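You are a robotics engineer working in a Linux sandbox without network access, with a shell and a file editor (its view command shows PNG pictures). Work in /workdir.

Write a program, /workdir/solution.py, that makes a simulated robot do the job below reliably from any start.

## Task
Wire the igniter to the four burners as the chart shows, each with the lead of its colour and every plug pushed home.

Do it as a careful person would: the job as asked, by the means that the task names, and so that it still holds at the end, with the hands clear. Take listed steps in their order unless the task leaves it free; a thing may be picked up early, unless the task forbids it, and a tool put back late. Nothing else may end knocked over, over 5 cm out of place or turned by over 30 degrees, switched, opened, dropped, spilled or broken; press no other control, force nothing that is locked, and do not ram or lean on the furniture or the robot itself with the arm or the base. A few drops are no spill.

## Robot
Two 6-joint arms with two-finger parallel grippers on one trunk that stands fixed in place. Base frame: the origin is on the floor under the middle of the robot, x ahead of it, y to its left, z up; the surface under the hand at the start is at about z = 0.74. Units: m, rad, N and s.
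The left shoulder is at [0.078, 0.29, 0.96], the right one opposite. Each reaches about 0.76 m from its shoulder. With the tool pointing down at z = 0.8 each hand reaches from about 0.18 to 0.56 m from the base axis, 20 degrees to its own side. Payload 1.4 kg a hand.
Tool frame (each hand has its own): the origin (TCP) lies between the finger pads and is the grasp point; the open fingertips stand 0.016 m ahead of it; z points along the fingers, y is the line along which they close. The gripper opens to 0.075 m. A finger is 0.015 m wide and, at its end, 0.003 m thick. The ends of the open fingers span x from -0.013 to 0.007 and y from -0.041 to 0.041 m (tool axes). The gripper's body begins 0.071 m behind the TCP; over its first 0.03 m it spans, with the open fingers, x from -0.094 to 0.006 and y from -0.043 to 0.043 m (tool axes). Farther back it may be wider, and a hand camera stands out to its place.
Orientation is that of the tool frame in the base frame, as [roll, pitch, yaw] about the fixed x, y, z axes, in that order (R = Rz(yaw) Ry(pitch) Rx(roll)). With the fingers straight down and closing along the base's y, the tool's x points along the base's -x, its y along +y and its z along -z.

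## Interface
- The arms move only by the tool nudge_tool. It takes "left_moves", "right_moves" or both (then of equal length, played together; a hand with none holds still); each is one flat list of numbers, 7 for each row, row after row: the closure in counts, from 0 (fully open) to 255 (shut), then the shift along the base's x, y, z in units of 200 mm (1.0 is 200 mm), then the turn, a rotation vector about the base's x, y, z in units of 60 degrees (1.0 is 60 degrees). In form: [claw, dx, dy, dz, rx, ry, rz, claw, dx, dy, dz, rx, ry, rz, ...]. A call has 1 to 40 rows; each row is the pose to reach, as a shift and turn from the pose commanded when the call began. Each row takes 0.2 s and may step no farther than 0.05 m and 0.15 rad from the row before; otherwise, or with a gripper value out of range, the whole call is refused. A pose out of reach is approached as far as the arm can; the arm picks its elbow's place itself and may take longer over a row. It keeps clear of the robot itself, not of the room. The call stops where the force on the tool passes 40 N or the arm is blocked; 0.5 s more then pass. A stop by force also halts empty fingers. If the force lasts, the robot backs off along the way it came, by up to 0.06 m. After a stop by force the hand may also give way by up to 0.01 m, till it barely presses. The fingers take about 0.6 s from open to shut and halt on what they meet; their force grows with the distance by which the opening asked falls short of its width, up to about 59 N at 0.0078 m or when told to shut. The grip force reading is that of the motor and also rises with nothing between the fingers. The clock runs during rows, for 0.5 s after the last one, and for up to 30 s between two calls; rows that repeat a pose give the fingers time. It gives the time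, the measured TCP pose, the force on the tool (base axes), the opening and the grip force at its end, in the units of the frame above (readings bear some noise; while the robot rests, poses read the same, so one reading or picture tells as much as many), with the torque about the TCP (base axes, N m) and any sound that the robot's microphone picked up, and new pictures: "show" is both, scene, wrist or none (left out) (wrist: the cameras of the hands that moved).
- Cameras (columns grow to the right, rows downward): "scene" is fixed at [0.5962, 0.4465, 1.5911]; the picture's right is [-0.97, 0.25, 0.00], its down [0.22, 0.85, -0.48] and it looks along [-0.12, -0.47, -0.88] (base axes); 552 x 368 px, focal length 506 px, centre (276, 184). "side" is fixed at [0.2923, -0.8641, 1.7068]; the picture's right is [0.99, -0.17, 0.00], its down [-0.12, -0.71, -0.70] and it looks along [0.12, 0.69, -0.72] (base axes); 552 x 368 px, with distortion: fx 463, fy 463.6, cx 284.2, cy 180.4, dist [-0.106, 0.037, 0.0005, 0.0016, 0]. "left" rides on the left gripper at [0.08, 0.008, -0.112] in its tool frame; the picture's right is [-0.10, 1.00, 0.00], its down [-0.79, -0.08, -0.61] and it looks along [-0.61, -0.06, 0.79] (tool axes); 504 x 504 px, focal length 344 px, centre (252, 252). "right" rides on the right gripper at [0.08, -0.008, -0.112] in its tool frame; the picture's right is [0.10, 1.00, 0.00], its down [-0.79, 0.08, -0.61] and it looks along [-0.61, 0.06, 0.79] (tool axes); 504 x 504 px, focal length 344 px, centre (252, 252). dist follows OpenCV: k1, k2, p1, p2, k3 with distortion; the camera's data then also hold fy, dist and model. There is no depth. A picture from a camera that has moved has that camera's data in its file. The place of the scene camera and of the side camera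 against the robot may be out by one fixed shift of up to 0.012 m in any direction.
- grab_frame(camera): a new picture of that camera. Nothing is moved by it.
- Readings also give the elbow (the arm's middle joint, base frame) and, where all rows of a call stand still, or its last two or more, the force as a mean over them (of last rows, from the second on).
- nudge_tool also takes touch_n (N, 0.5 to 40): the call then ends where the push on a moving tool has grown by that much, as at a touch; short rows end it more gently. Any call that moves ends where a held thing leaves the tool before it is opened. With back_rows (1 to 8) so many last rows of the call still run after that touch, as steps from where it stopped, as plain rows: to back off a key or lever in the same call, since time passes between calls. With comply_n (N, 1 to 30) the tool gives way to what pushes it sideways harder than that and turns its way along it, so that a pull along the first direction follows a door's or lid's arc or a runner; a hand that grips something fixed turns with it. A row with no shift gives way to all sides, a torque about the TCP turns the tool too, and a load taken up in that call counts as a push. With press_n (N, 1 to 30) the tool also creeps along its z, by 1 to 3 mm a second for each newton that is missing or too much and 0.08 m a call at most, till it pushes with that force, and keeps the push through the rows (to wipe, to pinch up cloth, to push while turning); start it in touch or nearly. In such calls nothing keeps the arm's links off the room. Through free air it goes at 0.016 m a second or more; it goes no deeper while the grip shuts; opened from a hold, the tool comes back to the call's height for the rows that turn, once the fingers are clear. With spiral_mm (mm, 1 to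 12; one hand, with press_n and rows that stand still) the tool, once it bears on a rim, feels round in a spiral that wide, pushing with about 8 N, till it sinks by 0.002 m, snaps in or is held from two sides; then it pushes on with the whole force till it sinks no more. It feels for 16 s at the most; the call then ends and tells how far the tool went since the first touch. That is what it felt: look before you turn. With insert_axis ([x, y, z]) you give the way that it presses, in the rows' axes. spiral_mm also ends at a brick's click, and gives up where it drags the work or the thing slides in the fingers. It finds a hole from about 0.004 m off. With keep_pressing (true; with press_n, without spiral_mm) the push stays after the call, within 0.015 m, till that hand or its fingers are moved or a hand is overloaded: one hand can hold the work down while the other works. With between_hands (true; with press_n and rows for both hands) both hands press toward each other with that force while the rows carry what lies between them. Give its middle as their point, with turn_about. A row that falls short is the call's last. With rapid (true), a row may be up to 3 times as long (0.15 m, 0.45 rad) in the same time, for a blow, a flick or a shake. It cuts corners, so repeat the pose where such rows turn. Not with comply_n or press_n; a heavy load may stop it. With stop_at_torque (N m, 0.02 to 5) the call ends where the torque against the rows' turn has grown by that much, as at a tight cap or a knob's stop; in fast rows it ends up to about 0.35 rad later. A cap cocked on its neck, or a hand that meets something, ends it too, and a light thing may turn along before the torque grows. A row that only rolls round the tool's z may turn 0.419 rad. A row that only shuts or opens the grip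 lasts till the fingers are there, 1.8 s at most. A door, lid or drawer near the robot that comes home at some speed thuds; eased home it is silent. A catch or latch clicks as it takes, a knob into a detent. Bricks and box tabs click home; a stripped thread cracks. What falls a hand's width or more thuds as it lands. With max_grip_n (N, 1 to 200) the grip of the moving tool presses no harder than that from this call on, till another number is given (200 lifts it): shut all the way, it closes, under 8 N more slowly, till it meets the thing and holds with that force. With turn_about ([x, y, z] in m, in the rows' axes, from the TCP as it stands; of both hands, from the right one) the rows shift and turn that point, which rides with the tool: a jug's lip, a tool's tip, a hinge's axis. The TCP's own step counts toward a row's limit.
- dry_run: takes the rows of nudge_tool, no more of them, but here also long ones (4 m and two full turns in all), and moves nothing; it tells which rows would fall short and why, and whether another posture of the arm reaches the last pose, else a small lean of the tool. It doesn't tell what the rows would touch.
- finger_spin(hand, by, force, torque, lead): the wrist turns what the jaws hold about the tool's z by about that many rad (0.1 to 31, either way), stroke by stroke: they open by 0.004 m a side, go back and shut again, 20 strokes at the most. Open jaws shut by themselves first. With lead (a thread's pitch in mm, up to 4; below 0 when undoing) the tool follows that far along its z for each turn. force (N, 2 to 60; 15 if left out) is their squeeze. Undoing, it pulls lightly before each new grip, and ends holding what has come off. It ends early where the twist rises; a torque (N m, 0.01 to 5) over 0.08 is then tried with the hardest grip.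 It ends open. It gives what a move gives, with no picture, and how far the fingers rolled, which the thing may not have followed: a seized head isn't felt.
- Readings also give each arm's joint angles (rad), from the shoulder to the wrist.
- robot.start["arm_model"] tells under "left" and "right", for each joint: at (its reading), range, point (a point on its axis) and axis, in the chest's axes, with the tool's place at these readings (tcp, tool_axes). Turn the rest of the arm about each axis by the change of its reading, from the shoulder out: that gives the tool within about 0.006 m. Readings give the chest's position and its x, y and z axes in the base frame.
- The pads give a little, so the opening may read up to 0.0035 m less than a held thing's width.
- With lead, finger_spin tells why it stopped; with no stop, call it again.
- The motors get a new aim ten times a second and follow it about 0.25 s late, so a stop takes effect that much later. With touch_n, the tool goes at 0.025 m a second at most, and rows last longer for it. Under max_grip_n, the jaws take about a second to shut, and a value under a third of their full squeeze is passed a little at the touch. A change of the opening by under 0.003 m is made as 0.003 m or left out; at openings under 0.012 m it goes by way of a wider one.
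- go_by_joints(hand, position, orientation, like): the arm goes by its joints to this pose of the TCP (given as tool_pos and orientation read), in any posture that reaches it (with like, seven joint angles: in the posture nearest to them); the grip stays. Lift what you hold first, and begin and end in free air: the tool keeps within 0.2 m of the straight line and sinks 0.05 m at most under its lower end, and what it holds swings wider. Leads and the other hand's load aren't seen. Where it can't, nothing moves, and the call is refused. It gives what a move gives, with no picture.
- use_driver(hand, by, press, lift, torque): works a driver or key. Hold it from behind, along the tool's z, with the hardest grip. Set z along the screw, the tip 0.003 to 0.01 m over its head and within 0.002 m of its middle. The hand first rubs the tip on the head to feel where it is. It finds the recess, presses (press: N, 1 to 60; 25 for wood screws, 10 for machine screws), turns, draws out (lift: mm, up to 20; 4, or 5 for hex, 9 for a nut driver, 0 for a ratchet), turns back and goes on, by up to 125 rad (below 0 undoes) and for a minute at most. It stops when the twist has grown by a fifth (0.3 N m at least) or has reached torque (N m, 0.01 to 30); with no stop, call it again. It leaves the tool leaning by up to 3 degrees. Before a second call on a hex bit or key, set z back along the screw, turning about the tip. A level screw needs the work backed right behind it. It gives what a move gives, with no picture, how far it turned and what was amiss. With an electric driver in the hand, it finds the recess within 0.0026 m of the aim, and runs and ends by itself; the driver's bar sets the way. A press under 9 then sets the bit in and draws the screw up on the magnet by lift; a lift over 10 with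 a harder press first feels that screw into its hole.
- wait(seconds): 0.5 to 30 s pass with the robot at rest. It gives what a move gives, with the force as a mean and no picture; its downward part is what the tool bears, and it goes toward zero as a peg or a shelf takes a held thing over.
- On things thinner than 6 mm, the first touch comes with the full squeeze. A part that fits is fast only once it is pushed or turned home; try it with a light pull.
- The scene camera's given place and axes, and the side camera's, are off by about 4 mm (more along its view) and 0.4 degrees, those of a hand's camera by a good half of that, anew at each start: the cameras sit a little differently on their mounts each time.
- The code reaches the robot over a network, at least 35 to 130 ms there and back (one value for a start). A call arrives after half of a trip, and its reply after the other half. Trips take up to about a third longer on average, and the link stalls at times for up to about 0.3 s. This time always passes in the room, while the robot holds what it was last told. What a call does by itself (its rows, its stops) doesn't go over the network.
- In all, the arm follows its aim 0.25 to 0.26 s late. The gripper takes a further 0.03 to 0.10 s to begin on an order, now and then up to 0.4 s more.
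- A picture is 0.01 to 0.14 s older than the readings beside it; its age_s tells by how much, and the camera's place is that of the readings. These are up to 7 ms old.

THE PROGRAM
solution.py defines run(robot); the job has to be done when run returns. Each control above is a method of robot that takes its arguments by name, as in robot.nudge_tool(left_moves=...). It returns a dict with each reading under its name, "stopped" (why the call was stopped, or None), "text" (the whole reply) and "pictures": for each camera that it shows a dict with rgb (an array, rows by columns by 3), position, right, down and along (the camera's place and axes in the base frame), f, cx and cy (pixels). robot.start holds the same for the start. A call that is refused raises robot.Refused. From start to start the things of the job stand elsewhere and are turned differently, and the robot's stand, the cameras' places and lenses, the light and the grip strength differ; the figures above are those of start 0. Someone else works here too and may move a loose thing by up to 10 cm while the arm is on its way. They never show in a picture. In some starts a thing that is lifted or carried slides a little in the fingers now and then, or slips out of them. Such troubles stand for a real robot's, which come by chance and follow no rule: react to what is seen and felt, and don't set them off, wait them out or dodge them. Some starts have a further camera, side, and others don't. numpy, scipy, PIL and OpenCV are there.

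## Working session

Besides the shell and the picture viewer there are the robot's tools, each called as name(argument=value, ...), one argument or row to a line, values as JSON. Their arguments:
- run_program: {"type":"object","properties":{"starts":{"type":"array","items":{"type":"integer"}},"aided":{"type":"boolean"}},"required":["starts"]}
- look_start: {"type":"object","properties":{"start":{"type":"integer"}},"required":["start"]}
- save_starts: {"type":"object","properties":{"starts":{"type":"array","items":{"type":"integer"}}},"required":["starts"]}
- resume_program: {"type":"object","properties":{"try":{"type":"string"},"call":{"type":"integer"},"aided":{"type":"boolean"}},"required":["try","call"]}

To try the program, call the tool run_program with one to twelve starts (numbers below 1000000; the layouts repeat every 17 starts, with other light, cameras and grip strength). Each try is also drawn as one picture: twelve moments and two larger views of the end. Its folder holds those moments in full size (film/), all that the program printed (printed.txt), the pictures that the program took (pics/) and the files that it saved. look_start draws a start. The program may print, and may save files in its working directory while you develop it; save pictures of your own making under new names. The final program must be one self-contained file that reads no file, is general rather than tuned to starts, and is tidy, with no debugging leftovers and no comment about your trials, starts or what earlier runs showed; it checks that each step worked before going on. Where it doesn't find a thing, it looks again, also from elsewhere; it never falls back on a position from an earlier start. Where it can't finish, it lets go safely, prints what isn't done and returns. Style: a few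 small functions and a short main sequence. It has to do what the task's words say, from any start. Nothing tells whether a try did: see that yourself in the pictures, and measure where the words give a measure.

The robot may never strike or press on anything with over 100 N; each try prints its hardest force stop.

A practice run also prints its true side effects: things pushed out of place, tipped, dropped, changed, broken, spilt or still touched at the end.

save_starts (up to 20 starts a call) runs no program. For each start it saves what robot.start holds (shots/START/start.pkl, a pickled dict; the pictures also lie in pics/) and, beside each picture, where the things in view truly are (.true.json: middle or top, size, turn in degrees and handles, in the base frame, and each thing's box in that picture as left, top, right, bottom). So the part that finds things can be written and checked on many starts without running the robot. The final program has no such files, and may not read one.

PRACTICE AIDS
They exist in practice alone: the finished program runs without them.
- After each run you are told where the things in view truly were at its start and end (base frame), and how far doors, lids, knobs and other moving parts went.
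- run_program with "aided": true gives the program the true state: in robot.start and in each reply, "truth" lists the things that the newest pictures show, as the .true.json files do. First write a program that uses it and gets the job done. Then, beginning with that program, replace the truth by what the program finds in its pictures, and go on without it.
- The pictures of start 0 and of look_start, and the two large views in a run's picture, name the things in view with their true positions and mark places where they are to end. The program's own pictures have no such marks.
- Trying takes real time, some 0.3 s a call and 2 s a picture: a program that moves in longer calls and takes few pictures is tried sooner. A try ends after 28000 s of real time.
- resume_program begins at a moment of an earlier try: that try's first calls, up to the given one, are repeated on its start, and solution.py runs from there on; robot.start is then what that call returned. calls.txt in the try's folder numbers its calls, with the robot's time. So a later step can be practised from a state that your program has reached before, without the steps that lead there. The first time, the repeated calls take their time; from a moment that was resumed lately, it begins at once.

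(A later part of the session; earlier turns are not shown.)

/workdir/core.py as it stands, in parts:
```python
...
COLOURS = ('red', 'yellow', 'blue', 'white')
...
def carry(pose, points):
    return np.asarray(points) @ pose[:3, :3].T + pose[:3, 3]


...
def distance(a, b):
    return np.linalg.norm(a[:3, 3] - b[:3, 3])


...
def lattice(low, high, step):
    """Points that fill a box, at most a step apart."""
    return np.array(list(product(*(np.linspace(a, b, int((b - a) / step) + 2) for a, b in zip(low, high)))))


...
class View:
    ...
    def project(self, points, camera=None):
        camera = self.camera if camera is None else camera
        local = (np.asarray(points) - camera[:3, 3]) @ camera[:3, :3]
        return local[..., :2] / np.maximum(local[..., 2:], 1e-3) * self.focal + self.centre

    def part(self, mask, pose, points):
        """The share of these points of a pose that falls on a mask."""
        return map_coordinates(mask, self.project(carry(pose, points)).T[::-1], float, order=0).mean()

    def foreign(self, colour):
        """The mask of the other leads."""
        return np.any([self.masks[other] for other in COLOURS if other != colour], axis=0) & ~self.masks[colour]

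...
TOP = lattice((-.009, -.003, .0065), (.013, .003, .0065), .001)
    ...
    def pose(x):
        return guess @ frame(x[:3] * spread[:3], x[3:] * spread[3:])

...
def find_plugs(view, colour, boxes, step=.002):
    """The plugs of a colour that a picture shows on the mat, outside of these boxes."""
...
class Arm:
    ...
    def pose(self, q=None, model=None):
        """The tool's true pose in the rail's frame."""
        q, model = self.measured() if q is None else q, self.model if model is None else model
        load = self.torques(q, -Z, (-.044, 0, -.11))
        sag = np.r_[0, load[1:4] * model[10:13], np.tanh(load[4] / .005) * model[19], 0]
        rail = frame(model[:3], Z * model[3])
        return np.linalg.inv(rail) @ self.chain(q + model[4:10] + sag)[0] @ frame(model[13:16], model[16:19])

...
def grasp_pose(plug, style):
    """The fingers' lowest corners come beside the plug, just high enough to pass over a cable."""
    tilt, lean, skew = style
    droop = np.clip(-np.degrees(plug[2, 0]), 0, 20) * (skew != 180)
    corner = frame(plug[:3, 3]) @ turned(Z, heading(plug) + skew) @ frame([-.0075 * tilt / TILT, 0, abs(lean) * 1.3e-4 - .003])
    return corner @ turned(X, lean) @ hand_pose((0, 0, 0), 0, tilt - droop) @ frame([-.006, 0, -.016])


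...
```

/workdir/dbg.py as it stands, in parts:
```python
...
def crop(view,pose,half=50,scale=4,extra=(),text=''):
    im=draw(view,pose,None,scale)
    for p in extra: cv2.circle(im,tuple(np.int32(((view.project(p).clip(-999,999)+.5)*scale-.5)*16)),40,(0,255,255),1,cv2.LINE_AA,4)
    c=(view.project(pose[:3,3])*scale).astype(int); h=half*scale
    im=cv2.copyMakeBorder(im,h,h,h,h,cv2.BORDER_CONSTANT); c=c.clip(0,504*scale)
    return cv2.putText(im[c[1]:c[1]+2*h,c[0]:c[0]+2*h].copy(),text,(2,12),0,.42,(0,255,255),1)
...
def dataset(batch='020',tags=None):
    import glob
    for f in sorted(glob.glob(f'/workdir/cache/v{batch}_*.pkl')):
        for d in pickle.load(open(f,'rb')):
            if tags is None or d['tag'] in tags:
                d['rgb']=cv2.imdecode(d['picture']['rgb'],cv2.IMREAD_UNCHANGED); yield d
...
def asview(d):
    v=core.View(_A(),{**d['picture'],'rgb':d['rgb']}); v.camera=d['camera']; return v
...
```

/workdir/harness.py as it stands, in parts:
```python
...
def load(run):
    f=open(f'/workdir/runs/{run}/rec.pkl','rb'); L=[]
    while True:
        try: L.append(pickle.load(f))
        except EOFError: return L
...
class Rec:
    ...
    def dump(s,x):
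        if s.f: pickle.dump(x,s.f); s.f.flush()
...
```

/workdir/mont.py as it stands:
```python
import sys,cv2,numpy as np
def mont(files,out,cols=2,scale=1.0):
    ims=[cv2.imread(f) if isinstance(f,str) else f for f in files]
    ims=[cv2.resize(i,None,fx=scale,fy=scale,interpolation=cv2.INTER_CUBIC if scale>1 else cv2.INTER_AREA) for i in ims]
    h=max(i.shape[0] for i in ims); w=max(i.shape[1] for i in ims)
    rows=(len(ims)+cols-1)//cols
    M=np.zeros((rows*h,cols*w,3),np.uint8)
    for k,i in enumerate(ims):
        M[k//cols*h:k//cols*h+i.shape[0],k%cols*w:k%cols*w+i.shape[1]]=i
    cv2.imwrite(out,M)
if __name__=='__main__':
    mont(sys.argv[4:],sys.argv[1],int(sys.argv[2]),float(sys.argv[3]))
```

```bash
cd /workdir; cut -c1-250 runs/029_start63/log.txt | head -50
```

```text
handover 303 {2: 'red', 4: 'blue', 3: 'yellow', 7: 'yellow', 6: 'white', 1: 'red', 0: 'blue', 5: 'white'}
left 0.09 60  0:-1.7/0.79 1:-1.9/0.85 2:-0.4/0.77 3:-0.2/0.91 4:-0.3/0.95 5:-0.4/1.04
left 0.09 52  0:-1.5/0.81 1:-1.8/0.78 2:0.1/0.71 3:-0.0/0.96 4:-0.1/0.98 5:-0.2/0.94
left 0.09 45  0:-2.0/0.92 1:-2.2/0.83 2:-0.2/0.78 3:-0.3/1.02 4:-0.3/0.99
right 0.09 60  2:-0.8/0.82 3:-0.8/0.93 4:-0.8/0.85 5:-0.9/0.85 6:-1.0/0.57 7:-1.1/0.72
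right 0.09 52  2:-0.5/0.93 3:-0.4/1.00 4:-0.4/0.91 5:-0.4/0.85 6:-0.8/0.55 7:-0.4/0.70
right 0.09 45  3:0.1/1.03 4:-0.1/0.97 5:-0.1/0.87 6:-0.4/0.48 7:0.1/0.81
[('r', 168, 515), ('r', 110, 516), ('y', 70, 517), ('y', -136, 517), ('b', 236, 515), ('b', 30, 517), ('w', -10, 517), ('w', -68, 517)]
grip 0.0118 [('r', 168, 515), ('r', 110, 516), ('y', 70, 517), ('y', -136, 517), ('b', 236, 515), ('b', 30, 517), ('w', -10, 517), ('w', -68, 517)]
-6 after [('r', 168, 515)] 
12 after [('r', 168, 516)] 
20 after [('r', 168, 516)] 
-6 after [('r', 168, 516)] 
12 after [('r', 168, 516)] 
-9 after [('r', 168, 514)] 
20 after [('r', 168, 516)] 
  resync [-0.9 -1.1 -1.4 -5.2  0.5  2.5]
grip 0.0118 [('r', 168, 516), ('r', 110, 516), ('y', 70, 517), ('y', -136, 517), ('b', 236, 515), ('b', 30, 517), ('w', -10, 517), ('w', -68, 517)]
-6 after [('b', 236, 515)] 
12 after [('b', 236, 516)] 
20 after [('b', 236, 516)] 
-6 after [('b', 236, 516)] 
12 after [('b', 236, 516)] 
-9 after [('b', 236, 516)] 
20 after [('b', 236, 516)] 
left 0.09 60  0:-0.5/0.81 1:-0.4/0.84 2:-0.4/0.66 3:-0.3/0.96 4:-0.5/1.00 5:-0.6/1.04
left 0.09 52  0:-0.8/0.74 1:-0.7/0.81 2:-0.4/0.72 3:-0.5/0.99 4:-0.7/0.99 5:-0.6/0.95
left 0.09 45  0:-0.9/0.91 1:-1.1/0.79 2:-0.4/0.77 3:-0.5/1.02 4:-0.6/1.00
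right 0.09 60  2:-1.3/0.87 3:-1.1/0.93 4:-1.1/0.87 5:-1.1/0.87 6:-1.2/0.56 7:-1.2/0.69
right 0.09 52  2:-0.5/0.91 3:-0.5/1.01 4:-0.4/0.89 5:-0.4/0.83 6:-0.8/0.57 7:-0.5/0.73
right 0.09 45  3:-0.1/1.03 4:-0.2/1.00 5:-0.1/0.86 6:-0.4/0.52 7:0.1/0.85
[('r', 168, 516), ('r', 110, 516), ('y', 70, 517), ('y', -136, 517), ('b', 236, 516), ('b', 30, 517), ('w', -10, 517), ('w', -68, 517)]
END calls 376 t 1004.2 real 241 cpu 90
```

```bash
cd /workdir; export OMP_NUM_THREADS=1; for s in 63 65; do grep -B6 "SETBACK" runs/027_start$s/log.txt | grep "JOB\|above\|near\|off\|width\|SETB" | cut -c1-110; done; python - <<'E'
import cv2,numpy as np
from mont import mont
out=[]
for s,idx in ((63,[4,5,26,27,32,33,34,35,36]),(65,[12,13,14,15,16,23,24,29,30,31,32,33,34])):
    im=cv2.imread(f'runs/027_start{s}/dbg.png')
    out+=[im[i//8*220:i//8*220+220,i%8*220:i%8*220+220] for i in idx]
mont(out,'v/a.png',8)
E
```

```text
JOB right white (-74.8,141.4,-29.7|y91 p-1 r-2) (41, -10, 0) 5
  above (-76.7,144.0,-31.2|y92 p1 r1) 0.78 0.0
  near (-73.7,144.7,-27.9|y91 p4 r5) 0.13
SETBACK the plug is no longer there
JOB right white (-72.5,146.3,-28.3|y72 p1 r-5) (41, 0, 0) 5
  above (-72.6,150.5,-32.8|y70 p-0 r1) 0.65 0.0
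  near (-72.6,150.5,-32.8|y70 p-0 r1) 0.0
SETBACK the plug is no longer there
  above (-73.6,150.8,-32.3|y64 p1 r1) 0.71 0.0
  near (-78.2,149.5,-38.0|y65 p5 r-11) 0.37
  off [  9.7 -10.3  14.4 -10.3 -42.6 -15.8]
  off2 [  9.4  -8.2  14.4 -21.1 -80.4 -32.6]
  width 0.0013
SETBACK the fingers did not close on the plug alone
  above (-63.3,149.4,-29.1|y55 p-1 r6) 0.45 0.0
  near (-64.9,149.2,-31.4|y54 p-1 r2) 0.51
  off [  6.    2.1   8.8  18.3 -24.1  -4.5]
  off2 [  5.6   0.6   4.1  20.2 -45.5  -9.4]
  width 0.0
SETBACK the fingers did not close on the plug alone
JOB left blue (-142.4,-72.9,-29.4|y-108 p-1 r16) (35, 0, 0) 4
  above (-148.3,-87.7,-32.0|y-108 p-1 r12) 0.78 0.0
  near (-149.5,-88.0,-28.4|y-105 p-7 r11) 0.92
  off [ 2.2 -0.4  0.2 -5.6 -6.7  1.1]
  width 0.012
SETBACK a pose is out of reach
```

View /workdir/v/a.png

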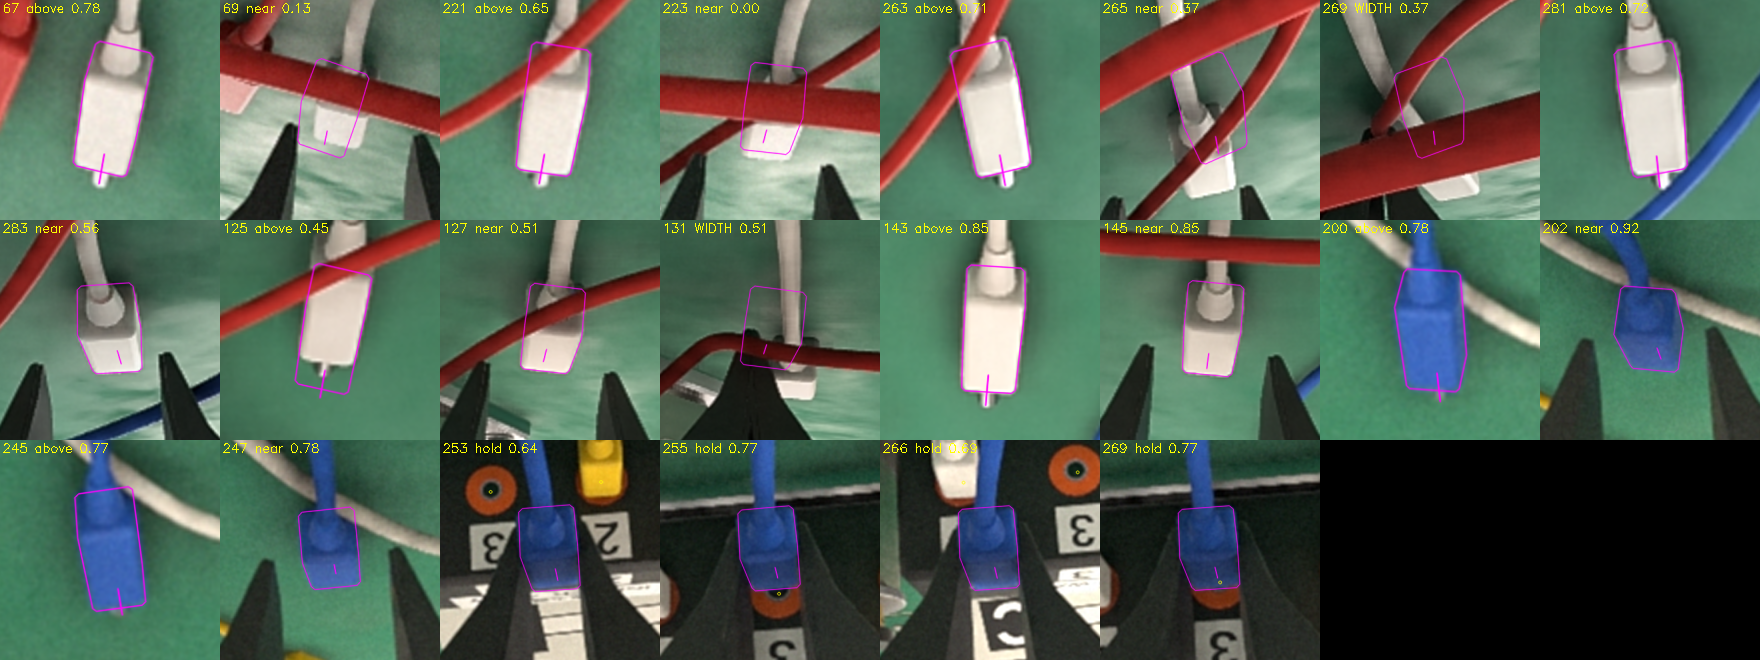

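```bash
cd /workdir; export OMP_NUM_THREADS=1; cp final.py solution.py; (python dump.py 027 67 60 61 62 64 66 > d1.txt 2>&1 &) ; timeout 575 python dump.py 027 63 65 68 69 70 71; cat d1.txt
```

```text
Trying again: the plug is no longer there
Trying again: the plug is no longer there
Trying again: the fingers did not close on the plug alone
63 60 309
Trying again: the fingers did not close on the plug alone
Trying again: a pose is out of reach
65 58 310
68 51 288
69 48 265
70 48 261
71 48 276
Trying again: a pose is out of reach
Trying again: a pose is out of reach
Trying again: the plug does not go home
Trying again: the fingers did not close on the cable alone
Trying again: no part of its cable is free
Trying again: the fingers did not close on the plug alone
Trying again: the fingers did not close on the plug alone
Trying again: the fingers did not close on the plug alone
Trying again: no part of its cable is free
Trying again: no part of its cable is free
Trying again: the fingers did not close on the cable alone
Trying again: no part of its cable is free
Trying again: the fingers did not close on the cable alone
Trying again: the fingers did not close on the cable alone
Trying again: no part of its cable is free
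Not done: socket 5 from the left has no blue plug
67 120 607
60 48 271
61 50 280
62 48 266
64 48 266
```

```bash
cd /workdir; export OMP_NUM_THREADS=1; cat > t24.py <<'E'
# pairs of survey and overhead views with the plug's fit in each, and how the grasp went
from dbg import *
from core import *
import sys,re,collections
out=[]
for batch in sys.argv[1:]:
  runs=collections.defaultdict(list)
  for d in dataset(batch,['survey','above']): runs[d['start']].append(d)
  for s,D in runs.items():
    text=open(f'runs/{batch}_start{s}/log.txt').read().split('\nJOB ')[1:]; k=0; S=[]
    for d in D:
        if d['tag']=='survey': S=(S+[d])[-2:]; continue
        t=text[k]; k+=1; c=d['colour']
        if (s==55 and d['n']>290): continue
        v=asview(d); P=[p for p in find_plugs(v,c,[]) if distance(p.pose,d['guess'])<.018]
        vs=[asview(x) for x in S]; seen=[(distance(p.pose,w.camera)-p.share/2,i,p) for i,(w,x) in enumerate(zip(vs,S)) for p in find_plugs(w,c,x['boxes']) if distance(p.pose,d['guess'])<.018]
        if not P or not seen: continue
        _,i,p=min(seen,key=lambda e:e[0]); t=t.split('\nsurvey')[0]
        off=re.search(r'  off \[(.*)\]',t); st=re.search(r'style (\(.*\))',t); sb=re.search(r'SETBACK (.*)',t)
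        pk=lambda x:{k:(x[k]) for k in('picture','camera')}
        out.append(dict(id=f"{s}.{d['n']}",above=pk(d),survey=pk(S[i]),pa=P[0],ps=p,off=off and np.linalg.norm(np.float32(off[1].split()[:3])),style=eval(st[1]) if st else d['job'][0],setback=sb and sb[1]))
    print(s,len(out),flush=True)
pickle.dump(out,open(f'cache/pairs{sys.argv[1]}.pkl','wb'))
E
(timeout 570 python t24.py 022 020 > d1.txt 2>&1 &); timeout 570 python t24.py 027 | tail -1; sleep 100; tail -1 d1.txt
```

```text
71 101
66 48 260
```

```bash
cd /workdir; export OMP_NUM_THREADS=1; sleep 60; ls -la cache/pairs*; pgrep -fa t24; cat > t25.py <<'E'
from dbg import *
from core import *
import glob
def mk(x): return asview({**x,'rgb':cv2.imdecode(x['picture']['rgb'],cv2.IMREAD_UNCHANGED)})
W=lattice((-.04,-.018,-.024),(.009,.018,.016),.002); W=W[W[:,0]>.81*W[:,2]-.019]
T2=lattice((-.02,-.003,.0065),(-.009,.003,.0065),.001)
R=[]
for f in sorted(glob.glob('cache/pairs*.pkl')):
  for e in pickle.load(open(f,'rb')):
    a,s=mk(e['above']),mk(e['survey']); pa,ps=e['pa'],e['ps']
    pts=carry(grasp_pose(pa.pose,e['style']),W)-pa.pose[:3,3]
    hit=np.any([np.all([map_coordinates(v.masks[c],v.project(p.pose[:3,3]+pts).T[::-1],order=0) for v,p in((a,pa),(s,ps))],axis=0) for c in COLOURS if c!=pa.colour],axis=0)
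    h=[int((hit&(pts[:,2]>z)).sum()) for z in(.003,.008,.013)]
    top,tail=a.part(a.foreign(pa.colour),pa.pose,TOP),a.part(a.foreign(pa.colour),pa.pose,T2)
    bad=(e['off'] or 0)>4.5 or e['setback']
    if h[0]>3 or bad or tail>.05:
        im=crop(a,pa.pose,55,2,text=f"{e['id']} {h} {top:.2f} {tail:.2f}")
        cv2.putText(im,f"off {e['off'] or 0:.1f} {(e['setback'] or '')[4:24]}",(2,214),0,.42,(255,255,255) if not bad else (0,0,255),1)
        R.append((-h[1],-h[0],-tail,im))
R.sort(key=lambda r:r[:3]); print(len(R)); mont([r[3] for r in R[:64]],'v/a.png',8)
E
python t25.py
```

```text
-rw-r--r-- 1 agent agent 77697789 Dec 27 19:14 cache/pairs027.pkl
28
```

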